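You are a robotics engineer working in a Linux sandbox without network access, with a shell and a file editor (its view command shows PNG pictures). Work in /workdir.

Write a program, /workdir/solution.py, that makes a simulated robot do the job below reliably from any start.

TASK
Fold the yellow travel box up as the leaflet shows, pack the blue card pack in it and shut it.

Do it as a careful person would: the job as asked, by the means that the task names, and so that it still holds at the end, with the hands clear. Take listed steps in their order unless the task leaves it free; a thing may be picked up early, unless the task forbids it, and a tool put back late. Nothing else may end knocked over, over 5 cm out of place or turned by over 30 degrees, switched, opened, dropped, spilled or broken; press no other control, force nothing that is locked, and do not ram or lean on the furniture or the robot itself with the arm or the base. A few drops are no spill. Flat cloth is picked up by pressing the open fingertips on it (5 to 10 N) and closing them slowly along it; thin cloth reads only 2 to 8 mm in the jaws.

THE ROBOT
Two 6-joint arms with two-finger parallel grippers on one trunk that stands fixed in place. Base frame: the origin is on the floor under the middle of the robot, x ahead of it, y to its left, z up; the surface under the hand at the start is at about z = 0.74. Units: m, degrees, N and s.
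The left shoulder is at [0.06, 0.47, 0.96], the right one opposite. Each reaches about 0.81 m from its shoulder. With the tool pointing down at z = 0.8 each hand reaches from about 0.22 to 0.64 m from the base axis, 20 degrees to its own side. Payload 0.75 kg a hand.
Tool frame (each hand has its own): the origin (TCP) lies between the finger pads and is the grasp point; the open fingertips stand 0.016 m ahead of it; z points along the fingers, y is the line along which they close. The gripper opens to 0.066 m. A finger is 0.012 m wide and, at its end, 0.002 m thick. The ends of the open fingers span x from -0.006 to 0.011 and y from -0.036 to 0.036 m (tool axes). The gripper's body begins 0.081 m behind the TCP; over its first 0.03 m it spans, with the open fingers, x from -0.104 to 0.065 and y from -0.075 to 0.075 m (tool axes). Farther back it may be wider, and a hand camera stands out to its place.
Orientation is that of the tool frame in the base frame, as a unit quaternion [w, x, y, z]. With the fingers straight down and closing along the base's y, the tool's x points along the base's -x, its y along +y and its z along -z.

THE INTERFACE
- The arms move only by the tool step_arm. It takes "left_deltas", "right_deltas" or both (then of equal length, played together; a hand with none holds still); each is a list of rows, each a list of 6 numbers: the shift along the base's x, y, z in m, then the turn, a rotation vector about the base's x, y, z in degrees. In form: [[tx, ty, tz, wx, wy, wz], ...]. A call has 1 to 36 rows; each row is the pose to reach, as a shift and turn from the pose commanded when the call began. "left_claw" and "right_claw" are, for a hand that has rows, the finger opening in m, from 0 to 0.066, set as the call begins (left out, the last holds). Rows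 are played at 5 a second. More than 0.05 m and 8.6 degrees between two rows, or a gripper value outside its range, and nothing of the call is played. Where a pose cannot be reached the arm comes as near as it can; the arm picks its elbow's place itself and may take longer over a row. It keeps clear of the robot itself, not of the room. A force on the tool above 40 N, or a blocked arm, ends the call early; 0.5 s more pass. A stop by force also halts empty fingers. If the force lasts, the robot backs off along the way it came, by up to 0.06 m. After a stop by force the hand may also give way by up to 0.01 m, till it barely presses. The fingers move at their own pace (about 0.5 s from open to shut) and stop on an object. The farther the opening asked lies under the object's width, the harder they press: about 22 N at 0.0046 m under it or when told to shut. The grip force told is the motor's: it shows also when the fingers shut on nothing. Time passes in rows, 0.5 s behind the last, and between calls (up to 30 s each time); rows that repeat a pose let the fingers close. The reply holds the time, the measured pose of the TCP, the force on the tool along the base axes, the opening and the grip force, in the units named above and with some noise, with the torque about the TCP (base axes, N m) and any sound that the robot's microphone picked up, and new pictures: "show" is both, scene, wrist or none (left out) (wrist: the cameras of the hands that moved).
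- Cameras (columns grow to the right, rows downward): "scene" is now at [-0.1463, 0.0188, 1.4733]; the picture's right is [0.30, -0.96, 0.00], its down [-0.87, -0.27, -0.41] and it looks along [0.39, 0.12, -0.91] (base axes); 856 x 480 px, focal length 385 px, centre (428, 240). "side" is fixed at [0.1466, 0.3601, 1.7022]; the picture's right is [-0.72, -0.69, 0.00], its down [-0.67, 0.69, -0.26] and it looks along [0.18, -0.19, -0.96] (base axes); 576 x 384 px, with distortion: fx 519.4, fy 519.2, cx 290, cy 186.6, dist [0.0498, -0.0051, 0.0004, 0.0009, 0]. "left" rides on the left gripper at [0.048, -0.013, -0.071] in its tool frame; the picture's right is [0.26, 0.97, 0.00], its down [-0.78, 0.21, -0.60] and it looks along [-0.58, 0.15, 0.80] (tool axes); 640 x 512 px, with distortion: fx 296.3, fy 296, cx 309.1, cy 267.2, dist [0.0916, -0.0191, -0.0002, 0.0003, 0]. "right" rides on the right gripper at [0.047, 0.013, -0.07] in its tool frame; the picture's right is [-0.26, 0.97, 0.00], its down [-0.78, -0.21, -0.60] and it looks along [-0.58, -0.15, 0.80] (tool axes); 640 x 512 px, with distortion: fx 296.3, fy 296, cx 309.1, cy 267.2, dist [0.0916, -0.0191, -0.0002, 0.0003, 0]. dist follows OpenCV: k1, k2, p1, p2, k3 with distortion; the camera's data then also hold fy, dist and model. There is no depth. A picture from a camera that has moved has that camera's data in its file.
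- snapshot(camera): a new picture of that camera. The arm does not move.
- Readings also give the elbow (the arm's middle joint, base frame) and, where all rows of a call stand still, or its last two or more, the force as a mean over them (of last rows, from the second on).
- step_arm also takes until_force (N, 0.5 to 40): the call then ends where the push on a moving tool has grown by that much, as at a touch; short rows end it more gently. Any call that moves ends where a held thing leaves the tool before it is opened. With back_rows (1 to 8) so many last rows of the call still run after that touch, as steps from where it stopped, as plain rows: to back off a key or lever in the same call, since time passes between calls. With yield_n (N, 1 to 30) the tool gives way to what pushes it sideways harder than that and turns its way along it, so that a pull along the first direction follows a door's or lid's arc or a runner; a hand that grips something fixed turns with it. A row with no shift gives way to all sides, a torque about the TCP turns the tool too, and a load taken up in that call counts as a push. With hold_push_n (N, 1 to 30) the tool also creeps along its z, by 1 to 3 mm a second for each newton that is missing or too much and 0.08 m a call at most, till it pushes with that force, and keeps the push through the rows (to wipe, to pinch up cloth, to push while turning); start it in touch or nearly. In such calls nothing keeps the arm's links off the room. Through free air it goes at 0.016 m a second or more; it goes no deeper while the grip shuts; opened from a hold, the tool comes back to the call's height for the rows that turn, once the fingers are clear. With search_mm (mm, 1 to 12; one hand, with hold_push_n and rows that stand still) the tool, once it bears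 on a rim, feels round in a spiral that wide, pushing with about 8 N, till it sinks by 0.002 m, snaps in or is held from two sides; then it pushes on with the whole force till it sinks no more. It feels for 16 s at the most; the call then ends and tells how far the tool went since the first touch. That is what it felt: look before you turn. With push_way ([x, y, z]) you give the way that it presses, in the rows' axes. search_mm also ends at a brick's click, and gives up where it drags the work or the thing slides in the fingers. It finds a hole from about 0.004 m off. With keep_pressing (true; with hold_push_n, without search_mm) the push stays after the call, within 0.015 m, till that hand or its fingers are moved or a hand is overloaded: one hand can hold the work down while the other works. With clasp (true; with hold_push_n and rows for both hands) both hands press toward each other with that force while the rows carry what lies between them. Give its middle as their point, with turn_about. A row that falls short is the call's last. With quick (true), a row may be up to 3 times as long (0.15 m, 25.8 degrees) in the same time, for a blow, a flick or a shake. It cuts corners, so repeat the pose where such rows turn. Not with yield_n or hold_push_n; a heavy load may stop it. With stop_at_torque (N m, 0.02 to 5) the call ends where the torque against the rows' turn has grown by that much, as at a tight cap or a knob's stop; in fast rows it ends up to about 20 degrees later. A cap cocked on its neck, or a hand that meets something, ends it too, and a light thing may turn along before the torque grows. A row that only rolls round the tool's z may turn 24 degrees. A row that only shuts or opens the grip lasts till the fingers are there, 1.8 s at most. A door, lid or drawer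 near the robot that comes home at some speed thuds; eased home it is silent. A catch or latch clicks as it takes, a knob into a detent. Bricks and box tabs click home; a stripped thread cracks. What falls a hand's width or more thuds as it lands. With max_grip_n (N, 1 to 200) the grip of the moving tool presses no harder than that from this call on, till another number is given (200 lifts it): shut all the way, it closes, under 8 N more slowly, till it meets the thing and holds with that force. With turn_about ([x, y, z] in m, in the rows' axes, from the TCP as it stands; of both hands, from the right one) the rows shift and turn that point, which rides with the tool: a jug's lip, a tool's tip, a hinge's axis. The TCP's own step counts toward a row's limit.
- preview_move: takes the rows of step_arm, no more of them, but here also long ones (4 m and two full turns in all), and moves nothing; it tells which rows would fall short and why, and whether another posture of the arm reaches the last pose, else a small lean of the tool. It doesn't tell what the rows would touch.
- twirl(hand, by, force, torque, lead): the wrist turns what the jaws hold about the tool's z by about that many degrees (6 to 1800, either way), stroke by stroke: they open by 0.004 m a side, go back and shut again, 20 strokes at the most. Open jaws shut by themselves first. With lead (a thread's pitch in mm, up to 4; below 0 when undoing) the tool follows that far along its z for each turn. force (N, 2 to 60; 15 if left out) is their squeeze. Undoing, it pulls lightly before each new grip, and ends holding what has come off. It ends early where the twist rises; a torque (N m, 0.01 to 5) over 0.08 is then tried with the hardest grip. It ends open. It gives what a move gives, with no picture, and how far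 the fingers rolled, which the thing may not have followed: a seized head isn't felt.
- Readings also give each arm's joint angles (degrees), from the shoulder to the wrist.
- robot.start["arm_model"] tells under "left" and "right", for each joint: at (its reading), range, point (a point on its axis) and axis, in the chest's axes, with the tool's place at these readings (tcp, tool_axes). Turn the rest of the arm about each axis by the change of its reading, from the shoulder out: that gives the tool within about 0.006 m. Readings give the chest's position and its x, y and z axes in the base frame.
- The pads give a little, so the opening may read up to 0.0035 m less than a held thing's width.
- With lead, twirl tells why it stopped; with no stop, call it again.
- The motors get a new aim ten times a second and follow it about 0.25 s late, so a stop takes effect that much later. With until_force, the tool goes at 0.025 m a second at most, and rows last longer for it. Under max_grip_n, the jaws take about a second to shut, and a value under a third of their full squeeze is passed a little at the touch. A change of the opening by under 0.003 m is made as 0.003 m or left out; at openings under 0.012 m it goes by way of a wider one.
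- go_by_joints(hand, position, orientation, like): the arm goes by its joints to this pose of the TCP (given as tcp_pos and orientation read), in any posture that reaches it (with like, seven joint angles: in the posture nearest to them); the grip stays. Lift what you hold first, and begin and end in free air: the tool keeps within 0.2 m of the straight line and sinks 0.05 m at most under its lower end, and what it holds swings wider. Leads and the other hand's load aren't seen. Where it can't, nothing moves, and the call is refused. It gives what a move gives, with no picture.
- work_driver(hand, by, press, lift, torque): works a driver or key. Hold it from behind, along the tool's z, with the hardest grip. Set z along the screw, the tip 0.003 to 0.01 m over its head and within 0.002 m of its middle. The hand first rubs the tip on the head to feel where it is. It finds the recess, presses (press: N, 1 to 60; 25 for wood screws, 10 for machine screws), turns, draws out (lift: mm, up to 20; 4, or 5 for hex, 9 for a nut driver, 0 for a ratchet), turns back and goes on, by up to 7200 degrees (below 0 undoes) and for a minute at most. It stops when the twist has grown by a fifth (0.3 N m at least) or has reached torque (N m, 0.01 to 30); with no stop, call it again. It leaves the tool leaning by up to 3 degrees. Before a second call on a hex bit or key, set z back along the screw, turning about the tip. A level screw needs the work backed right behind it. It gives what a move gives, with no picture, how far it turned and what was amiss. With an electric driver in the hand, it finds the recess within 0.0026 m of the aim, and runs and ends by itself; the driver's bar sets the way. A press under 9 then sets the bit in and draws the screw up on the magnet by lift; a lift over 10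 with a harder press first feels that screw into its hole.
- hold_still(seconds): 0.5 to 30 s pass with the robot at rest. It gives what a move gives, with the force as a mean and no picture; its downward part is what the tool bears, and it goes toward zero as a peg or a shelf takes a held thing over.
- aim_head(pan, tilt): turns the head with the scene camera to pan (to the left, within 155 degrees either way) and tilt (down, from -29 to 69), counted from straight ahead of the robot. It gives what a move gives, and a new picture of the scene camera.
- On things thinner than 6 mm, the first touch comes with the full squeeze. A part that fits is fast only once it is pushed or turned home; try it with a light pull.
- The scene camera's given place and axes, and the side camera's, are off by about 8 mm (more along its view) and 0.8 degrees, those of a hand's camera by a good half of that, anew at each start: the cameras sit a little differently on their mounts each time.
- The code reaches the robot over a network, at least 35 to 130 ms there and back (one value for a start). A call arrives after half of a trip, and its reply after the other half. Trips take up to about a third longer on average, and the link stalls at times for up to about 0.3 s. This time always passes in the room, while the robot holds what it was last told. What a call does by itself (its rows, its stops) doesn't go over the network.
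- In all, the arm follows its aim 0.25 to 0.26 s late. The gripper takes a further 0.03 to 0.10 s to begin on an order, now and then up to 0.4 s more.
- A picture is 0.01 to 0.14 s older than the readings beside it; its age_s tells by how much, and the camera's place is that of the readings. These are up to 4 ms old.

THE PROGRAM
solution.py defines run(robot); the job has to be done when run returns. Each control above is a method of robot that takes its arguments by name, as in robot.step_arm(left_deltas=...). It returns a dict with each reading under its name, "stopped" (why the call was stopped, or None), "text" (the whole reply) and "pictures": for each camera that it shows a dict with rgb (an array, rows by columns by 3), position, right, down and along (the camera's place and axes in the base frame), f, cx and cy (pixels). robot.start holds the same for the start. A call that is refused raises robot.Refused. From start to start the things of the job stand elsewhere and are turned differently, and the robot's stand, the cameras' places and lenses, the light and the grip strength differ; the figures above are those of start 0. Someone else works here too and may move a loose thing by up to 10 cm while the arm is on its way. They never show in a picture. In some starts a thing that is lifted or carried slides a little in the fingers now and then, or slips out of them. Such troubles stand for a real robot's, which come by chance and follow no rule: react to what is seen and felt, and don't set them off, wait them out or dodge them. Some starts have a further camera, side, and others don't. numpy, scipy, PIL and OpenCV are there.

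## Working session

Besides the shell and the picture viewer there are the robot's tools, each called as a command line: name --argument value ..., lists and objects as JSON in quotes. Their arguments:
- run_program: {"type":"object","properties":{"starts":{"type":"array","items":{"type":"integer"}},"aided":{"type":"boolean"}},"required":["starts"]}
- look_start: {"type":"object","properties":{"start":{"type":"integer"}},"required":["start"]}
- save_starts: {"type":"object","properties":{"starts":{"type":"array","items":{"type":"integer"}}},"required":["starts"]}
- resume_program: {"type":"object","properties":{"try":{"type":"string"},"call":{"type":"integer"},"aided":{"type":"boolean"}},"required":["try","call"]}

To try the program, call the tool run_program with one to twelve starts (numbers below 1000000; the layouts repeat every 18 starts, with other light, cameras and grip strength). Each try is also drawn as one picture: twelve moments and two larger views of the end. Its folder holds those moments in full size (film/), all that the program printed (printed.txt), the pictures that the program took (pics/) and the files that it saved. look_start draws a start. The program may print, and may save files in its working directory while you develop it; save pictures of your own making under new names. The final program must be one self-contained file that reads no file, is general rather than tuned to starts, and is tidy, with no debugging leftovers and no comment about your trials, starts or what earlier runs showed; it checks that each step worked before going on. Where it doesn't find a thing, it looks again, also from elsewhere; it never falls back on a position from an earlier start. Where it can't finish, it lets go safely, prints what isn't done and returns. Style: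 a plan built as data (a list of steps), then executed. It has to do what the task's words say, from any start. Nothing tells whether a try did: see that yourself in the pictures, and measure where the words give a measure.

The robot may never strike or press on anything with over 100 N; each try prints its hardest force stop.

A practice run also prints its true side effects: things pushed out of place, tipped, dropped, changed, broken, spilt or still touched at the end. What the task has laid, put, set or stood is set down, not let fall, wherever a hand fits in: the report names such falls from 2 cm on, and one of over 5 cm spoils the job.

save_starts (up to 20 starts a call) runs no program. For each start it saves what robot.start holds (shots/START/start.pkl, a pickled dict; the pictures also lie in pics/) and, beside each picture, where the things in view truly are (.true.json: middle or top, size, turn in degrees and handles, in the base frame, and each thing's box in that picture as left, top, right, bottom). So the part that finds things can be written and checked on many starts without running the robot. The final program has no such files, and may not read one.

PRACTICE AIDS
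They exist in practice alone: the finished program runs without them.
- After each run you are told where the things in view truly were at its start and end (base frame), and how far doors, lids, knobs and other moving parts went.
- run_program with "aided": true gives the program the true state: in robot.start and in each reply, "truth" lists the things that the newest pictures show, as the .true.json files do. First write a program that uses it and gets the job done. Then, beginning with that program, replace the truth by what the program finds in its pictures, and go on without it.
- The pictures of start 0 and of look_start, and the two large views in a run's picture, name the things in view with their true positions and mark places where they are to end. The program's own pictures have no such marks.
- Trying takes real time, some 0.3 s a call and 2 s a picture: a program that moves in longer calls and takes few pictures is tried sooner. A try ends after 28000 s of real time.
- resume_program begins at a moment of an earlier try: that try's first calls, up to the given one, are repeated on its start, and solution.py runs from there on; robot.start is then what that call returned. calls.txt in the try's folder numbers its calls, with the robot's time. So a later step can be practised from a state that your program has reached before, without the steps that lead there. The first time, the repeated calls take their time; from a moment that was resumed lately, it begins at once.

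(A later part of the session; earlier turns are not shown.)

run_program --starts '[216,217,219,220,221,222,224,225,227,229]' --aided true

```text
start 216: the program ran to its end; ended at 1332 s after 449 calls; force stops 0; side effects: none; picture: runs/103_start216/film.png
truly, at the start (base frame, m): yellow travel box middle [0.264, 0.224, 0.741], turned -117.0 degrees; blue card pack middle [0.315, -0.048, 0.752], turned -65.0 degrees; yellow travel box inside top [0.267, 0.222, 0.742], turned -117.0 degrees; yellow travel box left inner wall middle [0.34, 0.371, 0.741], turned to 0.0 degrees (shut 90.0, open 0.0); yellow travel box left wall top middle [0.328, 0.348, 0.741], turned to 0.0 degrees (shut 90.0, open 0.0); yellow travel box left outer wall middle [0.316, 0.325, 0.741], turned to -0.0 degrees (shut 90.0, open 0.0); yellow travel box left front ear middle [0.246, 0.36, 0.741], turned to -0.0 degrees (shut 90.0, open 0.0); yellow travel box left back ear middle [0.385, 0.288, 0.741], turned to 0.0 degrees (shut 90.0, open 0.0); yellow travel box right back ear middle [0.281, 0.088, 0.741], turned to 0.0 degrees (shut 90.0, open 0.0); yellow travel box right lid wing middle [0.36, 0.061, 0.741], turned to 0.0 degrees (shut 90.0, open 0.0); yellow travel box right inner wall middle [0.187, 0.077, 0.741], turned to 0.0 degrees (shut 90.0, open 0.0); yellow travel box front wall middle [0.193, 0.26, 0.741], turned to 0.0 degrees (shut 90.0, open 0.0); yellow travel box right wall top middle [0.199, 0.099, 0.741], turned to 0.0 degrees (shut 90.0, open 0.0); yellow travel box left lid wing middle [0.452, 0.239, 0.741], turned to 0.0 degrees (shut 90.0, open 0.0); yellow travel box back wall middle [0.334, 0.187, 0.741], turned to -0.0 degrees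 (shut 90.0, open 0.0); yellow travel box right outer wall middle [0.211, 0.122, 0.741], turned to 0.0 degrees (shut 90.0, open 0.0)
truly, at the end (base frame, m): yellow travel box middle [0.359, 0.011, 0.741], turned -87.0 degrees; blue card pack middle [0.352, 0.013, 0.754], turned -86.0 degrees; yellow travel box inside top [0.363, 0.012, 0.742], turned -87.0 degrees; yellow travel box left wall top middle [0.355, 0.1, 0.788], turned to 87.9 degrees (shut 90.0, open 0.0); yellow travel box left front ear middle [0.323, 0.098, 0.763], turned to 89.5 degrees (shut 90.0, open 0.0); yellow travel box left outer wall middle [0.354, 0.102, 0.765], turned to 89.4 degrees (shut 90.0, open 0.0); yellow travel box left inner wall middle [0.355, 0.097, 0.765], turned to 91.2 degrees (shut 90.0, open 0.0); yellow travel box left lid wing middle [0.353, 0.094, 0.769], turned to 90.0 degrees (shut 90.0, open 0.0); yellow travel box left back ear middle [0.386, 0.102, 0.763], turned to 89.5 degrees (shut 90.0, open 0.0); yellow travel box right wall top middle [0.364, -0.077, 0.788], turned to 87.4 degrees (shut 90.0, open 0.0); yellow travel box right outer wall middle [0.364, -0.08, 0.765], turned to 89.4 degrees (shut 90.0, open 0.0); yellow travel box right inner wall middle [0.364, -0.074, 0.765], turned to 91.7 degrees (shut 90.0, open 0.0); yellow travel box right lid wing middle [0.362, -0.071, 0.769], turned to 88.7 degrees (shut 90.0, open 0.0); yellow travel box right back ear middle [0.396, -0.075, 0.763], turned to 89.5 degrees (shut 90.0, open 0.0); yellow travel box lid middle [0.36, 0.011, 0.786], turned to 91.1 degrees (shut 90.0, open 0.0); yellow travel box front wall middle [0.303, 0.008, 0.764], turned to 89.5 degrees (shut 90.0, open 0.0)
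truly, parts that move: yellow travel box left inner wall turns from 90 (shut) to 0 (open) degrees: 0 at the start, 0 to 101.5 on the way, 91.2 at the end; yellow travel box left wall top turns from 90 (shut) to 0 (open) degrees: 0 at the start, -0.4 to 101.3 on the way, 87.9 at the end; yellow travel box left outer wall turns from 90 (shut) to 0 (open) degrees: -0 at the start, -0.2 to 90.5 on the way, 89.4 at the end; yellow travel box left front ear turns from 90 (shut) to 0 (open) degrees: -0 at the start, -27.8 to 155.7 on the way, 89.5 at the end; yellow travel box left back ear turns from 90 (shut) to 0 (open) degrees: 0 at the start, -26.8 to 152.1 on the way, 89.5 at the end; yellow travel box right back ear turns from 90 (shut) to 0 (open) degrees: 0 at the start, -26.8 to 155.2 on the way, 89.5 at the end; yellow travel box right lid wing turns from 90 (shut) to 0 (open) degrees: 0 at the start, 0 to 150.9 on the way, 88.7 at the end; yellow travel box right inner wall turns from 90 (shut) to 0 (open) degrees: 0 at the start, 0 to 109.7 on the way, 91.7 at the end

start 217: the program ran to its end; ended at 1219 s after 415 calls; force stops 0; side effects: none; picture: runs/103_start217/film.png
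truly, at the start (base frame, m): yellow travel box middle [0.344, 0.162, 0.741], turned -84.0 degrees; blue card pack middle [0.366, -0.159, 0.752], turned -93.0 degrees; yellow travel box inside top [0.348, 0.162, 0.742], turned -84.0 degrees; yellow travel box left back ear middle [0.41, 0.282, 0.741], turned to 0.0 degrees (shut 90.0, open 0.0); yellow travel box left lid wing middle [0.493, 0.277, 0.741], turned to 0.0 degrees (shut 90.0, open 0.0); yellow travel box left wall top middle [0.329, 0.301, 0.741], turned to 0.0 degrees (shut 90.0, open 0.0); yellow travel box left outer wall middle [0.332, 0.275, 0.741], turned to -0.0 degrees (shut 90.0, open 0.0); yellow travel box left inner wall middle [0.326, 0.326, 0.741], turned to 0.0 degrees (shut 90.0, open 0.0); yellow travel box back wall middle [0.423, 0.17, 0.741], turned to -0.0 degrees (shut 90.0, open 0.0); yellow travel box lid middle [0.501, 0.178, 0.741], turned to -0.0 degrees (shut 90.0, open 0.0); yellow travel box right front ear middle [0.278, 0.041, 0.741], turned to -0.0 degrees (shut 90.0, open 0.0); yellow travel box left front ear middle [0.254, 0.265, 0.741], turned to -0.0 degrees (shut 90.0, open 0.0); yellow travel box right inner wall middle [0.361, -0.003, 0.741], turned to 0.0 degrees (shut 90.0, open 0.0); yellow travel box right wall top middle [0.358, 0.022, 0.741], turned to 0.0 degrees (shut 90.0, open 0.0); yellow travel box right outer wall middle [0.355, 0.048, 0.741], turned to 0.0 degrees (shut 90.0, open 0.0); yellow travel box tuck flap middle [0.576, 0.185, 0.741], turned to -0.0 degrees (shut 90.0, open 0.0)
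truly, at the end (base frame, m): yellow travel box middle [0.357, 0.025, 0.741], turned -89.0 degrees; blue card pack middle [0.352, 0.025, 0.754], turned -87.0 degrees; yellow travel box inside top [0.361, 0.025, 0.742], turned -89.0 degrees; yellow travel box left wall top middle [0.355, 0.114, 0.788], turned to 87.7 degrees (shut 90.0, open 0.0); yellow travel box left front ear middle [0.323, 0.113, 0.763], turned to 89.5 degrees (shut 90.0, open 0.0); yellow travel box left outer wall middle [0.355, 0.116, 0.765], turned to 89.4 degrees (shut 90.0, open 0.0); yellow travel box left lid wing middle [0.353, 0.108, 0.769], turned to 88.7 degrees (shut 90.0, open 0.0); yellow travel box left inner wall middle [0.355, 0.111, 0.765], turned to 91.4 degrees (shut 90.0, open 0.0); yellow travel box left back ear middle [0.386, 0.114, 0.762], turned to 89.5 degrees (shut 90.0, open 0.0); yellow travel box right wall top middle [0.359, -0.064, 0.788], turned to 87.6 degrees (shut 90.0, open 0.0); yellow travel box right front ear middle [0.327, -0.065, 0.763], turned to 89.5 degrees (shut 90.0, open 0.0); yellow travel box right outer wall middle [0.359, -0.066, 0.765], turned to 89.4 degrees (shut 90.0, open 0.0); yellow travel box right inner wall middle [0.359, -0.061, 0.765], turned to 91.5 degrees (shut 90.0, open 0.0); yellow travel box right lid wing middle [0.357, -0.058, 0.769], turned to 89.5 degrees (shut 90.0, open 0.0); yellow travel box right back ear middle [0.39, -0.063, 0.762], turned to 89.5 degrees (shut 90.0, open 0.0); yellow travel box lid middle [0.357, 0.025, 0.786], turned to 90.8 degrees (shut 90.0, open 0.0)
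truly, parts that move: yellow travel box left back ear turns from 90 (shut) to 0 (open) degrees: 0 at the start, -21.8 to 151 on the way, 89.5 at the end; yellow travel box left lid wing turns from 90 (shut) to 0 (open) degrees: 0 at the start, 0 to 151.4 on the way, 88.7 at the end; yellow travel box left wall top turns from 90 (shut) to 0 (open) degrees: 0 at the start, -0.3 to 101.4 on the way, 87.7 at the end; yellow travel box left outer wall turns from 90 (shut) to 0 (open) degrees: -0 at the start, -0 to 90.5 on the way, 89.4 at the end; yellow travel box left inner wall turns from 90 (shut) to 0 (open) degrees: 0 at the start, -0.1 to 102.7 on the way, 91.4 at the end; yellow travel box back wall turns from 90 (shut) to 0 (open) degrees: -0 at the start, -0.1 to 96.7 on the way, 91.3 at the end; yellow travel box lid turns from 90 (shut) to 0 (open) degrees: -0 at the start, -44.1 to 90.8 on the way, 90.8 at the end; yellow travel box right front ear turns from 90 (shut) to 0 (open) degrees: -0 at the start, -28.1 to 152.8 on the way, 89.5 at the end

start 219: the program ran to its end; ended at 1324 s after 447 calls; force stops 0; side effects: none; picture: runs/103_start219/film.png
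truly, at the start (base frame, m): yellow travel box middle [0.32, 0.227, 0.741], turned -88.0 degrees; blue card pack middle [0.326, -0.077, 0.752], turned -121.0 degrees; yellow travel box inside top [0.324, 0.228, 0.742], turned -88.0 degrees; yellow travel box right inner wall middle [0.326, 0.062, 0.741], turned to 0.0 degrees (shut 90.0, open 0.0); yellow travel box right wall top middle [0.325, 0.087, 0.741], turned to 0.0 degrees (shut 90.0, open 0.0); yellow travel box right outer wall middle [0.324, 0.113, 0.741], turned to 0.0 degrees (shut 90.0, open 0.0); yellow travel box right front ear middle [0.246, 0.112, 0.741], turned to -0.0 degrees (shut 90.0, open 0.0); yellow travel box left inner wall middle [0.314, 0.393, 0.741], turned to 0.0 degrees (shut 90.0, open 0.0); yellow travel box left wall top middle [0.315, 0.368, 0.741], turned to 0.0 degrees (shut 90.0, open 0.0); yellow travel box right back ear middle [0.402, 0.118, 0.741], turned to 0.0 degrees (shut 90.0, open 0.0); yellow travel box left outer wall middle [0.316, 0.342, 0.741], turned to -0.0 degrees (shut 90.0, open 0.0); yellow travel box left back ear middle [0.394, 0.343, 0.741], turned to 0.0 degrees (shut 90.0, open 0.0); yellow travel box left front ear middle [0.238, 0.337, 0.741], turned to -0.0 degrees (shut 90.0, open 0.0); yellow travel box left lid wing middle [0.477, 0.333, 0.741], turned to 0.0 degrees (shut 90.0, open 0.0); yellow travel box front wall middle [0.241, 0.225, 0.741], turned to 0.0 degrees (shut 90.0, open 0.0); yellow travel box right lid wing middle [0.484, 0.133, 0.741], turned to 0.0 degrees (shut 90.0, open 0.0)
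truly, at the end (base frame, m): yellow travel box middle [0.357, 0.012, 0.741], turned -84.0 degrees; blue card pack middle [0.351, 0.015, 0.754], turned -83.0 degrees; yellow travel box inside top [0.361, 0.012, 0.742], turned -84.0 degrees; yellow travel box left wall top middle [0.348, 0.1, 0.788], turned to 87.6 degrees (shut 90.0, open 0.0); yellow travel box left outer wall middle [0.348, 0.103, 0.765], turned to 89.4 degrees (shut 90.0, open 0.0); yellow travel box left front ear middle [0.316, 0.097, 0.763], turned to 89.5 degrees (shut 90.0, open 0.0); yellow travel box left inner wall middle [0.348, 0.097, 0.765], turned to 91.5 degrees (shut 90.0, open 0.0); yellow travel box left lid wing middle [0.347, 0.094, 0.769], turned to 90.2 degrees (shut 90.0, open 0.0); yellow travel box left back ear middle [0.38, 0.103, 0.763], turned to 89.5 degrees (shut 90.0, open 0.0); yellow travel box right wall top middle [0.366, -0.076, 0.788], turned to 87.6 degrees (shut 90.0, open 0.0); yellow travel box right front ear middle [0.334, -0.079, 0.763], turned to 89.5 degrees (shut 90.0, open 0.0); yellow travel box right outer wall middle [0.366, -0.079, 0.765], turned to 89.4 degrees (shut 90.0, open 0.0); yellow travel box right inner wall middle [0.366, -0.073, 0.765], turned to 91.5 degrees (shut 90.0, open 0.0); yellow travel box right lid wing middle [0.364, -0.07, 0.769], turned to 89.8 degrees (shut 90.0, open 0.0); yellow travel box right back ear middle [0.397, -0.073, 0.763], turned to 89.5 degrees (shut 90.0, open 0.0); yellow travel box lid middle [0.358, 0.012, 0.786], turned to 91.4 degrees (shut 90.0, open 0.0)
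truly, parts that move: yellow travel box right inner wall turns from 90 (shut) to 0 (open) degrees: 0 at the start, 0 to 106.9 on the way, 91.5 at the end; yellow travel box right wall top turns from 90 (shut) to 0 (open) degrees: 0 at the start, -0.2 to 101.2 on the way, 87.6 at the end; yellow travel box right outer wall turns from 90 (shut) to 0 (open) degrees: 0 at the start, -0.2 to 90.5 on the way, 89.4 at the end; yellow travel box right front ear turns from 90 (shut) to 0 (open) degrees: -0 at the start, -22.1 to 153.2 on the way, 89.5 at the end; yellow travel box left inner wall turns from 90 (shut) to 0 (open) degrees: 0 at the start, 0 to 105.6 on the way, 91.5 at the end; yellow travel box left wall top turns from 90 (shut) to 0 (open) degrees: 0 at the start, -0.4 to 101.2 on the way, 87.6 at the end; yellow travel box right back ear turns from 90 (shut) to 0 (open) degrees: 0 at the start, -24.9 to 149.9 on the way, 89.5 at the end; yellow travel box left outer wall turns from 90 (shut) to 0 (open) degrees: -0 at the start, -0.1 to 90.5 on the way, 89.4 at the end

start 220: the program ran to its end; ended at 1319 s after 437 calls; force stops 0; side effects: none; picture: runs/103_start220/film.png
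truly, at the start (base frame, m): yellow travel box middle [0.338, 0.138, 0.741], turned -115.0 degrees; blue card pack middle [0.384, -0.179, 0.752], turned -95.0 degrees; yellow travel box inside top [0.342, 0.137, 0.742], turned -115.0 degrees; yellow travel box left inner wall middle [0.409, 0.288, 0.741], turned to 0.0 degrees (shut 90.0, open 0.0); yellow travel box left wall top middle [0.398, 0.265, 0.741], turned to 0.0 degrees (shut 90.0, open 0.0); yellow travel box left outer wall middle [0.387, 0.242, 0.741], turned to -0.0 degrees (shut 90.0, open 0.0); yellow travel box left front ear middle [0.316, 0.274, 0.741], turned to -0.0 degrees (shut 90.0, open 0.0); yellow travel box left back ear middle [0.457, 0.207, 0.741], turned to 0.0 degrees (shut 90.0, open 0.0); yellow travel box right inner wall middle [0.267, -0.011, 0.741], turned to 0.0 degrees (shut 90.0, open 0.0); yellow travel box right wall top middle [0.278, 0.012, 0.741], turned to 0.0 degrees (shut 90.0, open 0.0); yellow travel box left lid wing middle [0.526, 0.16, 0.741], turned to 0.0 degrees (shut 90.0, open 0.0); yellow travel box front wall middle [0.267, 0.172, 0.741], turned to 0.0 degrees (shut 90.0, open 0.0); yellow travel box right outer wall middle [0.289, 0.035, 0.741], turned to 0.0 degrees (shut 90.0, open 0.0); yellow travel box back wall middle [0.41, 0.104, 0.741], turned to -0.0 degrees (shut 90.0, open 0.0); yellow travel box right back ear middle [0.36, 0.003, 0.741], turned to 0.0 degrees (shut 90.0, open 0.0); yellow travel box right front ear middle [0.219, 0.07, 0.741], turned to -0.0 degrees (shut 90.0, open 0.0)
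truly, at the end (base frame, m): yellow travel box middle [0.361, 0.015, 0.741], turned -84.0 degrees; blue card pack middle [0.356, 0.014, 0.754], turned -84.0 degrees; yellow travel box inside top [0.365, 0.015, 0.742], turned -84.0 degrees; yellow travel box left wall top middle [0.352, 0.103, 0.788], turned to 87.5 degrees (shut 90.0, open 0.0); yellow travel box left outer wall middle [0.352, 0.105, 0.765], turned to 89.4 degrees (shut 90.0, open 0.0); yellow travel box left front ear middle [0.32, 0.1, 0.763], turned to 89.5 degrees (shut 90.0, open 0.0); yellow travel box left inner wall middle [0.352, 0.1, 0.765], turned to 91.6 degrees (shut 90.0, open 0.0); yellow travel box left lid wing middle [0.351, 0.097, 0.769], turned to 88.7 degrees (shut 90.0, open 0.0); yellow travel box left back ear middle [0.383, 0.106, 0.763], turned to 89.5 degrees (shut 90.0, open 0.0); yellow travel box right wall top middle [0.37, -0.074, 0.788], turned to 87.5 degrees (shut 90.0, open 0.0); yellow travel box right front ear middle [0.338, -0.077, 0.763], turned to 89.5 degrees (shut 90.0, open 0.0); yellow travel box right outer wall middle [0.37, -0.076, 0.765], turned to 89.4 degrees (shut 90.0, open 0.0); yellow travel box right inner wall middle [0.369, -0.071, 0.765], turned to 91.7 degrees (shut 90.0, open 0.0); yellow travel box right lid wing middle [0.367, -0.067, 0.769], turned to 91.6 degrees (shut 90.0, open 0.0); yellow travel box right back ear middle [0.401, -0.07, 0.763], turned to 89.5 degrees (shut 90.0, open 0.0); yellow travel box lid middle [0.361, 0.015, 0.786], turned to 91.2 degrees (shut 90.0, open 0.0)
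truly, parts that move: yellow travel box left inner wall turns from 90 (shut) to 0 (open) degrees: 0 at the start, 0 to 106 on the way, 91.6 at the end; yellow travel box left wall top turns from 90 (shut) to 0 (open) degrees: 0 at the start, -0.2 to 101.4 on the way, 87.5 at the end; yellow travel box left outer wall turns from 90 (shut) to 0 (open) degrees: -0 at the start, -0.1 to 90.5 on the way, 89.4 at the end; yellow travel box left front ear turns from 90 (shut) to 0 (open) degrees: -0 at the start, -22.7 to 150.5 on the way, 89.5 at the end; yellow travel box left back ear turns from 90 (shut) to 0 (open) degrees: 0 at the start, -23.8 to 151.4 on the way, 89.5 at the end; yellow travel box right inner wall turns from 90 (shut) to 0 (open) degrees: 0 at the start, 0 to 104.8 on the way, 91.7 at the end; yellow travel box right wall top turns from 90 (shut) to 0 (open) degrees: 0 at the start, -0.3 to 100.8 on the way, 87.5 at the end; yellow travel box left lid wing turns from 90 (shut) to 0 (open) degrees: 0 at the start, 0 to 150.3 on the way, 88.7 at the end

start 221: the program ran to its end; ended at 1337 s after 446 calls; force stops 0; side effects: none; picture: runs/103_start221/film.png
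truly, at the start (base frame, m): yellow travel box middle [0.252, 0.172, 0.741], turned -124.0 degrees; blue card pack middle [0.324, -0.128, 0.752], turned -71.0 degrees; yellow travel box inside top [0.255, 0.17, 0.742], turned -124.0 degrees; yellow travel box right back ear middle [0.253, 0.035, 0.741], turned to 0.0 degrees (shut 90.0, open 0.0); yellow travel box right lid wing middle [0.328, -0.001, 0.741], turned to 0.0 degrees (shut 90.0, open 0.0); yellow travel box right outer wall middle [0.188, 0.078, 0.741], turned to 0.0 degrees (shut 90.0, open 0.0); yellow travel box back wall middle [0.318, 0.127, 0.741], turned to -0.0 degrees (shut 90.0, open 0.0); yellow travel box right wall top middle [0.173, 0.056, 0.741], turned to 0.0 degrees (shut 90.0, open 0.0); yellow travel box lid middle [0.382, 0.083, 0.741], turned to -0.0 degrees (shut 90.0, open 0.0); yellow travel box right inner wall middle [0.159, 0.035, 0.741], turned to 0.0 degrees (shut 90.0, open 0.0); yellow travel box tuck flap middle [0.444, 0.04, 0.741], turned to -0.0 degrees (shut 90.0, open 0.0); yellow travel box left lid wing middle [0.441, 0.164, 0.741], turned to 0.0 degrees (shut 90.0, open 0.0); yellow travel box left inner wall middle [0.346, 0.309, 0.741], turned to 0.0 degrees (shut 90.0, open 0.0); yellow travel box front wall middle [0.187, 0.217, 0.741], turned to 0.0 degrees (shut 90.0, open 0.0); yellow travel box left wall top middle [0.331, 0.288, 0.741], turned to 0.0 degrees (shut 90.0, open 0.0); yellow travel box left back ear middle [0.38, 0.221, 0.741], turned to 0.0 degrees (shut 90.0, open 0.0)
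truly, at the end (base frame, m): yellow travel box middle [0.357, 0.016, 0.741], turned -87.0 degrees; blue card pack middle [0.355, 0.015, 0.754], turned -84.0 degrees; yellow travel box left wall top middle [0.352, 0.105, 0.788], turned to 87.6 degrees (shut 90.0, open 0.0); yellow travel box left front ear middle [0.321, 0.103, 0.763], turned to 89.5 degrees (shut 90.0, open 0.0); yellow travel box left outer wall middle [0.352, 0.107, 0.765], turned to 89.4 degrees (shut 90.0, open 0.0); yellow travel box left inner wall middle [0.353, 0.102, 0.765], turned to 91.5 degrees (shut 90.0, open 0.0); yellow travel box left lid wing middle [0.351, 0.098, 0.769], turned to 90.1 degrees (shut 90.0, open 0.0); yellow travel box left back ear middle [0.384, 0.106, 0.763], turned to 89.5 degrees (shut 90.0, open 0.0); yellow travel box right wall top middle [0.362, -0.073, 0.788], turned to 87.5 degrees (shut 90.0, open 0.0); yellow travel box right outer wall middle [0.362, -0.075, 0.765], turned to 89.4 degrees (shut 90.0, open 0.0); yellow travel box right inner wall middle [0.361, -0.07, 0.765], turned to 91.6 degrees (shut 90.0, open 0.0); yellow travel box right lid wing middle [0.36, -0.067, 0.769], turned to 89.5 degrees (shut 90.0, open 0.0); yellow travel box right back ear middle [0.393, -0.071, 0.763], turned to 89.5 degrees (shut 90.0, open 0.0); yellow travel box lid middle [0.357, 0.016, 0.786], turned to 91.3 degrees (shut 90.0, open 0.0); yellow travel box front wall middle [0.301, 0.013, 0.764], turned to 89.4 degrees (shut 90.0, open 0.0); yellow travel box tuck flap middle [0.303, 0.013, 0.763], turned to 88.1 degrees (shut 90.0, open 0.0)
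truly, parts that move: yellow travel box right back ear turns from 90 (shut) to 0 (open) degrees: 0 at the start, -25.4 to 156 on the way, 89.5 at the end; yellow travel box right lid wing turns from 90 (shut) to 0 (open) degrees: 0 at the start, -0.6 to 150.1 on the way, 89.5 at the end; yellow travel box right outer wall turns from 90 (shut) to 0 (open) degrees: 0 at the start, -0.2 to 90.6 on the way, 89.4 at the end; yellow travel box back wall turns from 90 (shut) to 0 (open) degrees: -0 at the start, -0.1 to 119.3 on the way, 90.9 at the end; yellow travel box right wall top turns from 90 (shut) to 0 (open) degrees: 0 at the start, -0.2 to 101.4 on the way, 87.5 at the end; yellow travel box lid turns from 90 (shut) to 0 (open) degrees: -0 at the start, -43.5 to 91.3 on the way, 91.3 at the end; yellow travel box right inner wall turns from 90 (shut) to 0 (open) degrees: 0 at the start, 0 to 105.7 on the way, 91.6 at the end; yellow travel box tuck flap turns from 90 (shut) to 0 (open) degrees: -0 at the start, -0 to 106.2 on the way, 88.1 at the end

start 222: the program ran to its end; ended at 1235 s after 418 calls; force stops 0; side effects: none; picture: runs/103_start222/film.png
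truly, at the start (base frame, m): yellow travel box middle [0.353, 0.141, 0.741], turned -51.0 degrees; blue card pack middle [0.401, -0.103, 0.752], turned -70.0 degrees; yellow travel box inside top [0.356, 0.143, 0.742], turned -51.0 degrees; yellow travel box right front ear middle [0.365, 0.004, 0.741], turned to -0.0 degrees (shut 90.0, open 0.0); yellow travel box right wall top middle [0.442, 0.032, 0.741], turned to 0.0 degrees (shut 90.0, open 0.0); yellow travel box right inner wall middle [0.458, 0.013, 0.741], turned to 0.0 degrees (shut 90.0, open 0.0); yellow travel box right outer wall middle [0.426, 0.052, 0.741], turned to 0.0 degrees (shut 90.0, open 0.0); yellow travel box front wall middle [0.292, 0.091, 0.741], turned to 0.0 degrees (shut 90.0, open 0.0); yellow travel box left lid wing middle [0.414, 0.32, 0.741], turned to 0.0 degrees (shut 90.0, open 0.0); yellow travel box right back ear middle [0.485, 0.103, 0.741], turned to 0.0 degrees (shut 90.0, open 0.0); yellow travel box left back ear middle [0.342, 0.277, 0.741], turned to 0.0 degrees (shut 90.0, open 0.0); yellow travel box lid middle [0.475, 0.241, 0.741], turned to -0.0 degrees (shut 90.0, open 0.0); yellow travel box tuck flap middle [0.534, 0.289, 0.741], turned to -0.0 degrees (shut 90.0, open 0.0); yellow travel box back wall middle [0.415, 0.191, 0.741], turned to -0.0 degrees (shut 90.0, open 0.0); yellow travel box left front ear middle [0.222, 0.178, 0.741], turned to -0.0 degrees (shut 90.0, open 0.0); yellow travel box left outer wall middle [0.281, 0.229, 0.741], turned to -0.0 degrees (shut 90.0, open 0.0)
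truly, at the end (base frame, m): yellow travel box middle [0.357, 0.014, 0.741], turned -86.0 degrees; yellow travel box inside top [0.361, 0.015, 0.742], turned -86.0 degrees; yellow travel box left wall top middle [0.35, 0.103, 0.788], turned to 87.5 degrees (shut 90.0, open 0.0); yellow travel box left outer wall middle [0.35, 0.105, 0.765], turned to 89.4 degrees (shut 90.0, open 0.0); yellow travel box left front ear middle [0.318, 0.1, 0.763], turned to 89.5 degrees (shut 90.0, open 0.0); yellow travel box left inner wall middle [0.35, 0.1, 0.765], turned to 91.6 degrees (shut 90.0, open 0.0); yellow travel box left lid wing middle [0.349, 0.097, 0.769], turned to 88.7 degrees (shut 90.0, open 0.0); yellow travel box left back ear middle [0.382, 0.105, 0.763], turned to 89.5 degrees (shut 90.0, open 0.0); yellow travel box right wall top middle [0.363, -0.074, 0.788], turned to 87.4 degrees (shut 90.0, open 0.0); yellow travel box right front ear middle [0.331, -0.076, 0.763], turned to 89.5 degrees (shut 90.0, open 0.0); yellow travel box right outer wall middle [0.363, -0.077, 0.765], turned to 89.4 degrees (shut 90.0, open 0.0); yellow travel box right inner wall middle [0.363, -0.071, 0.765], turned to 91.7 degrees (shut 90.0, open 0.0); yellow travel box right lid wing middle [0.361, -0.068, 0.769], turned to 91.8 degrees (shut 90.0, open 0.0); yellow travel box right back ear middle [0.394, -0.072, 0.763], turned to 89.5 degrees (shut 90.0, open 0.0); yellow travel box lid middle [0.357, 0.014, 0.786], turned to 91.2 degrees (shut 90.0, open 0.0); yellow travel box front wall middle [0.3, 0.01, 0.764], turned to 89.4 degrees (shut 90.0, open 0.0)
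truly, parts that move: yellow travel box right front ear turns from 90 (shut) to 0 (open) degrees: -0 at the start, -27.5 to 155.1 on the way, 89.5 at the end; yellow travel box right wall top turns from 90 (shut) to 0 (open) degrees: 0 at the start, -0.1 to 100.9 on the way, 87.4 at the end; yellow travel box right inner wall turns from 90 (shut) to 0 (open) degrees: 0 at the start, 0 to 105.2 on the way, 91.7 at the end; yellow travel box right outer wall turns from 90 (shut) to 0 (open) degrees: 0 at the start, -0.2 to 90.6 on the way, 89.4 at the end; yellow travel box front wall turns from 90 (shut) to 0 (open) degrees: 0 at the start, 0 to 148.5 on the way, 89.4 at the end; yellow travel box left lid wing turns from 90 (shut) to 0 (open) degrees: 0 at the start, 0 to 150.8 on the way, 88.7 at the end; yellow travel box right back ear turns from 90 (shut) to 0 (open) degrees: 0 at the start, -25.4 to 154.1 on the way, 89.5 at the end; yellow travel box left back ear turns from 90 (shut) to 0 (open) degrees: 0 at the start, -25.4 to 153.7 on the way, 89.5 at the end

start 224: the program ran to its end; ended at 1261 s after 414 calls; force stops 0; side effects: none; picture: runs/103_start224/film.png
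truly, at the start (base frame, m): yellow travel box middle [0.328, 0.211, 0.741], turned -54.0 degrees; blue card pack middle [0.323, -0.13, 0.752], turned -105.0 degrees; yellow travel box inside top [0.332, 0.213, 0.742], turned -54.0 degrees; yellow travel box left back ear middle [0.324, 0.348, 0.741], turned to 0.0 degrees (shut 90.0, open 0.0); yellow travel box left outer wall middle [0.261, 0.303, 0.741], turned to -0.0 degrees (shut 90.0, open 0.0); yellow travel box left lid wing middle [0.399, 0.386, 0.741], turned to 0.0 degrees (shut 90.0, open 0.0); yellow travel box left wall top middle [0.245, 0.324, 0.741], turned to 0.0 degrees (shut 90.0, open 0.0); yellow travel box back wall middle [0.392, 0.258, 0.741], turned to -0.0 degrees (shut 90.0, open 0.0); yellow travel box left inner wall middle [0.23, 0.344, 0.741], turned to 0.0 degrees (shut 90.0, open 0.0); yellow travel box lid middle [0.456, 0.304, 0.741], turned to -0.0 degrees (shut 90.0, open 0.0); yellow travel box left front ear middle [0.199, 0.256, 0.741], turned to -0.0 degrees (shut 90.0, open 0.0); yellow travel box tuck flap middle [0.516, 0.349, 0.741], turned to -0.0 degrees (shut 90.0, open 0.0); yellow travel box front wall middle [0.264, 0.164, 0.741], turned to 0.0 degrees (shut 90.0, open 0.0); yellow travel box right back ear middle [0.458, 0.166, 0.741], turned to 0.0 degrees (shut 90.0, open 0.0); yellow travel box right lid wing middle [0.517, 0.226, 0.741], turned to 0.0 degrees (shut 90.0, open 0.0); yellow travel box right front ear middle [0.332, 0.074, 0.741], turned to -0.0 degrees (shut 90.0, open 0.0)
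truly, at the end (base frame, m): yellow travel box middle [0.354, 0.028, 0.741], turned -87.0 degrees; blue card pack middle [0.352, 0.029, 0.754], turned -86.0 degrees; yellow travel box inside top [0.358, 0.028, 0.742], turned -87.0 degrees; yellow travel box left wall top middle [0.349, 0.117, 0.788], turned to 87.5 degrees (shut 90.0, open 0.0); yellow travel box left front ear middle [0.317, 0.115, 0.763], turned to 89.5 degrees (shut 90.0, open 0.0); yellow travel box left outer wall middle [0.349, 0.119, 0.765], turned to 89.4 degrees (shut 90.0, open 0.0); yellow travel box left inner wall middle [0.35, 0.114, 0.765], turned to 91.6 degrees (shut 90.0, open 0.0); yellow travel box left lid wing middle [0.348, 0.11, 0.769], turned to 89.9 degrees (shut 90.0, open 0.0); yellow travel box left back ear middle [0.381, 0.118, 0.763], turned to 89.5 degrees (shut 90.0, open 0.0); yellow travel box right wall top middle [0.359, -0.061, 0.788], turned to 87.5 degrees (shut 90.0, open 0.0); yellow travel box right outer wall middle [0.359, -0.063, 0.765], turned to 89.4 degrees (shut 90.0, open 0.0); yellow travel box right inner wall middle [0.359, -0.058, 0.765], turned to 91.6 degrees (shut 90.0, open 0.0); yellow travel box right lid wing middle [0.357, -0.054, 0.769], turned to 89.6 degrees (shut 90.0, open 0.0); yellow travel box right back ear middle [0.39, -0.059, 0.763], turned to 89.5 degrees (shut 90.0, open 0.0); yellow travel box lid middle [0.355, 0.028, 0.786], turned to 91.1 degrees (shut 90.0, open 0.0); yellow travel box front wall middle [0.298, 0.025, 0.764], turned to 89.4 degrees (shut 90.0, open 0.0)
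truly, parts that move: yellow travel box left back ear turns from 90 (shut) to 0 (open) degrees: 0 at the start, -26.8 to 152.9 on the way, 89.5 at the end; yellow travel box left outer wall turns from 90 (shut) to 0 (open) degrees: -0 at the start, -0 to 90.6 on the way, 89.4 at the end; yellow travel box left lid wing turns from 90 (shut) to 0 (open) degrees: 0 at the start, -0.1 to 150.6 on the way, 89.9 at the end; yellow travel box left wall top turns from 90 (shut) to 0 (open) degrees: 0 at the start, -0.2 to 102.1 on the way, 87.5 at the end; yellow travel box back wall turns from 90 (shut) to 0 (open) degrees: -0 at the start, -0.1 to 96.6 on the way, 91.1 at the end; yellow travel box left inner wall turns from 90 (shut) to 0 (open) degrees: 0 at the start, 0 to 106.1 on the way, 91.6 at the end; yellow travel box lid turns from 90 (shut) to 0 (open) degrees: -0 at the start, -43.3 to 91.1 on the way, 91.1 at the end; yellow travel box left front ear turns from 90 (shut) to 0 (open) degrees: -0 at the start, -23.5 to 156.4 on the way, 89.5 at the end

start 225: the program ran to its end; ended at 1258 s after 434 calls; force stops 0; side effects: none; picture: runs/103_start225/film.png
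truly, at the start (base frame, m): yellow travel box middle [0.285, 0.012, 0.741], turned -73.0 degrees; blue card pack middle [0.357, -0.223, 0.752], turned -120.0 degrees; yellow travel box inside top [0.289, 0.013, 0.742], turned -73.0 degrees; yellow travel box right inner wall middle [0.334, -0.146, 0.741], turned to 0.0 degrees (shut 90.0, open 0.0); yellow travel box right wall top middle [0.327, -0.122, 0.741], turned to 0.0 degrees (shut 90.0, open 0.0); yellow travel box right outer wall middle [0.319, -0.097, 0.741], turned to -0.0 degrees (shut 90.0, open 0.0); yellow travel box right back ear middle [0.393, -0.072, 0.741], turned to 0.0 degrees (shut 90.0, open 0.0); yellow travel box right front ear middle [0.244, -0.119, 0.741], turned to -0.0 degrees (shut 90.0, open 0.0); yellow travel box left outer wall middle [0.251, 0.121, 0.741], turned to -0.0 degrees (shut 90.0, open 0.0); yellow travel box back wall middle [0.361, 0.036, 0.741], turned to -0.0 degrees (shut 90.0, open 0.0); yellow travel box left back ear middle [0.326, 0.143, 0.741], turned to 0.0 degrees (shut 90.0, open 0.0); yellow travel box left wall top middle [0.243, 0.146, 0.741], turned to 0.0 degrees (shut 90.0, open 0.0); yellow travel box right lid wing middle [0.468, -0.035, 0.741], turned to 0.0 degrees (shut 90.0, open 0.0); yellow travel box front wall middle [0.209, -0.012, 0.741], turned to 0.0 degrees (shut 90.0, open 0.0); yellow travel box left front ear middle [0.177, 0.096, 0.741], turned to -0.0 degrees (shut 90.0, open 0.0); yellow travel box left inner wall middle [0.236, 0.17, 0.741], turned to 0.0 degrees (shut 90.0, open 0.0)
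truly, at the end (base frame, m): yellow travel box middle [0.353, 0.013, 0.741], turned -86.0 degrees; blue card pack middle [0.352, 0.012, 0.754], turned -87.0 degrees; yellow travel box inside top [0.357, 0.014, 0.742], turned -86.0 degrees; yellow travel box left wall top middle [0.347, 0.102, 0.788], turned to 87.5 degrees (shut 90.0, open 0.0); yellow travel box left outer wall middle [0.347, 0.104, 0.765], turned to 89.4 degrees (shut 90.0, open 0.0); yellow travel box left front ear middle [0.315, 0.1, 0.763], turned to 89.5 degrees (shut 90.0, open 0.0); yellow travel box left inner wall middle [0.348, 0.099, 0.765], turned to 91.6 degrees (shut 90.0, open 0.0); yellow travel box left lid wing middle [0.346, 0.096, 0.769], turned to 88.7 degrees (shut 90.0, open 0.0); yellow travel box left back ear middle [0.379, 0.104, 0.762], turned to 89.5 degrees (shut 90.0, open 0.0); yellow travel box right wall top middle [0.359, -0.075, 0.788], turned to 87.5 degrees (shut 90.0, open 0.0); yellow travel box right front ear middle [0.327, -0.077, 0.763], turned to 89.5 degrees (shut 90.0, open 0.0); yellow travel box right outer wall middle [0.359, -0.078, 0.765], turned to 89.4 degrees (shut 90.0, open 0.0); yellow travel box right inner wall middle [0.359, -0.072, 0.765], turned to 91.6 degrees (shut 90.0, open 0.0); yellow travel box right lid wing middle [0.357, -0.07, 0.769], turned to 88.7 degrees (shut 90.0, open 0.0); yellow travel box right back ear middle [0.39, -0.073, 0.762], turned to 89.5 degrees (shut 90.0, open 0.0); yellow travel box lid middle [0.353, 0.013, 0.786], turned to 90.9 degrees (shut 90.0, open 0.0)
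truly, parts that move: yellow travel box right inner wall turns from 90 (shut) to 0 (open) degrees: 0 at the start, 0 to 105.9 on the way, 91.6 at the end; yellow travel box right wall top turns from 90 (shut) to 0 (open) degrees: 0 at the start, -0.3 to 100.7 on the way, 87.5 at the end; yellow travel box right outer wall turns from 90 (shut) to 0 (open) degrees: -0 at the start, -0.2 to 90.6 on the way, 89.4 at the end; yellow travel box right back ear turns from 90 (shut) to 0 (open) degrees: 0 at the start, -21.8 to 150.5 on the way, 89.5 at the end; yellow travel box right front ear turns from 90 (shut) to 0 (open) degrees: -0 at the start, -18.6 to 154.7 on the way, 89.5 at the end; yellow travel box left outer wall turns from 90 (shut) to 0 (open) degrees: -0 at the start, -0 to 90.5 on the way, 89.4 at the end; yellow travel box back wall turns from 90 (shut) to 0 (open) degrees: -0 at the start, -0.1 to 96.9 on the way, 91.2 at the end; yellow travel box left back ear turns from 90 (shut) to 0 (open) degrees: 0 at the start, -21.8 to 150.8 on the way, 89.5 at the end

start 227: the program ran to its end; ended at 1266 s after 434 calls; force stops 0; side effects: none; picture: runs/103_start227/film.png
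truly, at the start (base frame, m): yellow travel box middle [0.426, 0.14, 0.741], turned -52.0 degrees; blue card pack middle [0.419, -0.144, 0.752], turned -61.0 degrees; yellow travel box inside top [0.429, 0.142, 0.742], turned -52.0 degrees; yellow travel box right front ear middle [0.434, 0.003, 0.741], turned to -0.0 degrees (shut 90.0, open 0.0); yellow travel box right inner wall middle [0.528, 0.01, 0.741], turned to 0.0 degrees (shut 90.0, open 0.0); yellow travel box right wall top middle [0.513, 0.03, 0.741], turned to 0.0 degrees (shut 90.0, open 0.0); yellow travel box left outer wall middle [0.355, 0.23, 0.741], turned to -0.0 degrees (shut 90.0, open 0.0); yellow travel box left wall top middle [0.339, 0.25, 0.741], turned to 0.0 degrees (shut 90.0, open 0.0); yellow travel box right outer wall middle [0.497, 0.05, 0.741], turned to 0.0 degrees (shut 90.0, open 0.0); yellow travel box left inner wall middle [0.323, 0.27, 0.741], turned to 0.0 degrees (shut 90.0, open 0.0); yellow travel box left back ear middle [0.417, 0.277, 0.741], turned to 0.0 degrees (shut 90.0, open 0.0); yellow travel box front wall middle [0.364, 0.091, 0.741], turned to 0.0 degrees (shut 90.0, open 0.0); yellow travel box left front ear middle [0.295, 0.18, 0.741], turned to -0.0 degrees (shut 90.0, open 0.0); yellow travel box back wall middle [0.488, 0.189, 0.741], turned to -0.0 degrees (shut 90.0, open 0.0); yellow travel box left lid wing middle [0.49, 0.318, 0.741], turned to 0.0 degrees (shut 90.0, open 0.0); yellow travel box lid middle [0.55, 0.238, 0.741], turned to -0.0 degrees (shut 90.0, open 0.0)
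truly, at the end (base frame, m): yellow travel box middle [0.357, 0.029, 0.741], turned -88.0 degrees; blue card pack middle [0.352, 0.026, 0.754], turned -88.0 degrees; yellow travel box inside top [0.361, 0.03, 0.742], turned -88.0 degrees; yellow travel box left wall top middle [0.353, 0.118, 0.788], turned to 87.4 degrees (shut 90.0, open 0.0); yellow travel box left front ear middle [0.321, 0.117, 0.763], turned to 89.5 degrees (shut 90.0, open 0.0); yellow travel box left outer wall middle [0.353, 0.12, 0.765], turned to 89.4 degrees (shut 90.0, open 0.0); yellow travel box left inner wall middle [0.353, 0.115, 0.765], turned to 91.7 degrees (shut 90.0, open 0.0); yellow travel box left lid wing middle [0.351, 0.111, 0.769], turned to 91.9 degrees (shut 90.0, open 0.0); yellow travel box left back ear middle [0.384, 0.119, 0.762], turned to 89.5 degrees (shut 90.0, open 0.0); yellow travel box right wall top middle [0.36, -0.059, 0.788], turned to 87.6 degrees (shut 90.0, open 0.0); yellow travel box right front ear middle [0.328, -0.06, 0.763], turned to 89.5 degrees (shut 90.0, open 0.0); yellow travel box right outer wall middle [0.36, -0.062, 0.765], turned to 89.4 degrees (shut 90.0, open 0.0); yellow travel box right inner wall middle [0.36, -0.056, 0.765], turned to 91.5 degrees (shut 90.0, open 0.0); yellow travel box right lid wing middle [0.358, -0.053, 0.769], turned to 91.5 degrees (shut 90.0, open 0.0); yellow travel box right back ear middle [0.391, -0.058, 0.762], turned to 89.5 degrees (shut 90.0, open 0.0); yellow travel box lid middle [0.357, 0.029, 0.786], turned to 90.9 degrees (shut 90.0, open 0.0)
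truly, parts that move: yellow travel box right front ear turns from 90 (shut) to 0 (open) degrees: -0 at the start, -23.3 to 152.1 on the way, 89.5 at the end; yellow travel box right inner wall turns from 90 (shut) to 0 (open) degrees: 0 at the start, 0 to 106.3 on the way, 91.5 at the end; yellow travel box right wall top turns from 90 (shut) to 0 (open) degrees: 0 at the start, -0.3 to 100.8 on the way, 87.6 at the end; yellow travel box left outer wall turns from 90 (shut) to 0 (open) degrees: -0 at the start, -0 to 90.5 on the way, 89.4 at the end; yellow travel box left wall top turns from 90 (shut) to 0 (open) degrees: 0 at the start, -0.4 to 101.6 on the way, 87.4 at the end; yellow travel box right outer wall turns from 90 (shut) to 0 (open) degrees: 0 at the start, -0.2 to 90.5 on the way, 89.4 at the end; yellow travel box left inner wall turns from 90 (shut) to 0 (open) degrees: 0 at the start, 0 to 106.7 on the way, 91.7 at the end; yellow travel box left back ear turns from 90 (shut) to 0 (open) degrees: 0 at the start, -23.3 to 151.8 on the way, 89.5 at the end

start 229: the program ran to its end; ended at 1242 s after 419 calls; force stops 0; side effects: none; picture: runs/103_start229/film.png
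truly, at the start (base frame, m): yellow travel box middle [0.368, 0.112, 0.741], turned -109.0 degrees; blue card pack middle [0.396, -0.156, 0.752], turned -81.0 degrees; yellow travel box inside top [0.371, 0.111, 0.742], turned -109.0 degrees; yellow travel box left outer wall middle [0.405, 0.22, 0.741], turned to -0.0 degrees (shut 90.0, open 0.0); yellow travel box left front ear middle [0.331, 0.244, 0.741], turned to -0.0 degrees (shut 90.0, open 0.0); yellow travel box left wall top middle [0.414, 0.245, 0.741], turned to 0.0 degrees (shut 90.0, open 0.0); yellow travel box front wall middle [0.293, 0.138, 0.741], turned to 0.0 degrees (shut 90.0, open 0.0); yellow travel box left inner wall middle [0.422, 0.269, 0.741], turned to 0.0 degrees (shut 90.0, open 0.0); yellow travel box left back ear middle [0.478, 0.193, 0.741], turned to 0.0 degrees (shut 90.0, open 0.0); yellow travel box back wall middle [0.443, 0.086, 0.741], turned to -0.0 degrees (shut 90.0, open 0.0); yellow travel box right inner wall middle [0.313, -0.044, 0.741], turned to 0.0 degrees (shut 90.0, open 0.0); yellow travel box left lid wing middle [0.552, 0.154, 0.741], turned to 0.0 degrees (shut 90.0, open 0.0); yellow travel box right outer wall middle [0.33, 0.004, 0.741], turned to 0.0 degrees (shut 90.0, open 0.0); yellow travel box right front ear middle [0.257, 0.032, 0.741], turned to -0.0 degrees (shut 90.0, open 0.0); yellow travel box right wall top middle [0.321, -0.02, 0.741], turned to 0.0 degrees (shut 90.0, open 0.0); yellow travel box lid middle [0.517, 0.06, 0.741], turned to -0.0 degrees (shut 90.0, open 0.0)
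truly, at the end (base frame, m): yellow travel box middle [0.351, 0.012, 0.741], turned -86.0 degrees; blue card pack middle [0.344, 0.015, 0.754], turned -87.0 degrees; yellow travel box inside top [0.355, 0.013, 0.742], turned -86.0 degrees; yellow travel box left wall top middle [0.345, 0.101, 0.788], turned to 87.5 degrees (shut 90.0, open 0.0); yellow travel box left outer wall middle [0.344, 0.103, 0.765], turned to 89.4 degrees (shut 90.0, open 0.0); yellow travel box left front ear middle [0.313, 0.099, 0.763], turned to 89.5 degrees (shut 90.0, open 0.0); yellow travel box right wall top middle [0.357, -0.076, 0.788], turned to 87.5 degrees (shut 90.0, open 0.0); yellow travel box left inner wall middle [0.345, 0.098, 0.765], turned to 91.6 degrees (shut 90.0, open 0.0); yellow travel box left lid wing middle [0.343, 0.095, 0.769], turned to 90.0 degrees (shut 90.0, open 0.0); yellow travel box left back ear middle [0.376, 0.103, 0.763], turned to 89.5 degrees (shut 90.0, open 0.0); yellow travel box right front ear middle [0.325, -0.078, 0.763], turned to 89.5 degrees (shut 90.0, open 0.0); yellow travel box right outer wall middle [0.357, -0.079, 0.765], turned to 89.4 degrees (shut 90.0, open 0.0); yellow travel box right inner wall middle [0.356, -0.073, 0.765], turned to 91.6 degrees (shut 90.0, open 0.0); yellow travel box right lid wing middle [0.355, -0.07, 0.769], turned to 91.4 degrees (shut 90.0, open 0.0); yellow travel box right back ear middle [0.388, -0.074, 0.763], turned to 89.5 degrees (shut 90.0, open 0.0); yellow travel box lid middle [0.351, 0.012, 0.786], turned to 91.3 degrees (shut 90.0, open 0.0)
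truly, parts that move: yellow travel box left outer wall turns from 90 (shut) to 0 (open) degrees: -0 at the start, -0.1 to 90.5 on the way, 89.4 at the end; yellow travel box left front ear turns from 90 (shut) to 0 (open) degrees: -0 at the start, -27.4 to 152.6 on the way, 89.5 at the end; yellow travel box left wall top turns from 90 (shut) to 0 (open) degrees: 0 at the start, -0.3 to 101.7 on the way, 87.5 at the end; yellow travel box front wall turns from 90 (shut) to 0 (open) degrees: 0 at the start, 0 to 148.5 on the way, 89.4 at the end; yellow travel box left inner wall turns from 90 (shut) to 0 (open) degrees: 0 at the start, 0 to 103.1 on the way, 91.6 at the end; yellow travel box left back ear turns from 90 (shut) to 0 (open) degrees: 0 at the start, -24.4 to 148.7 on the way, 89.5 at the end; yellow travel box back wall turns from 90 (shut) to 0 (open) degrees: -0 at the start, -0 to 95.2 on the way, 90.8 at the end; yellow travel box right inner wall turns from 90 (shut) to 0 (open) degrees: 0 at the start, 0 to 103.6 on the way, 91.6 at the end
```

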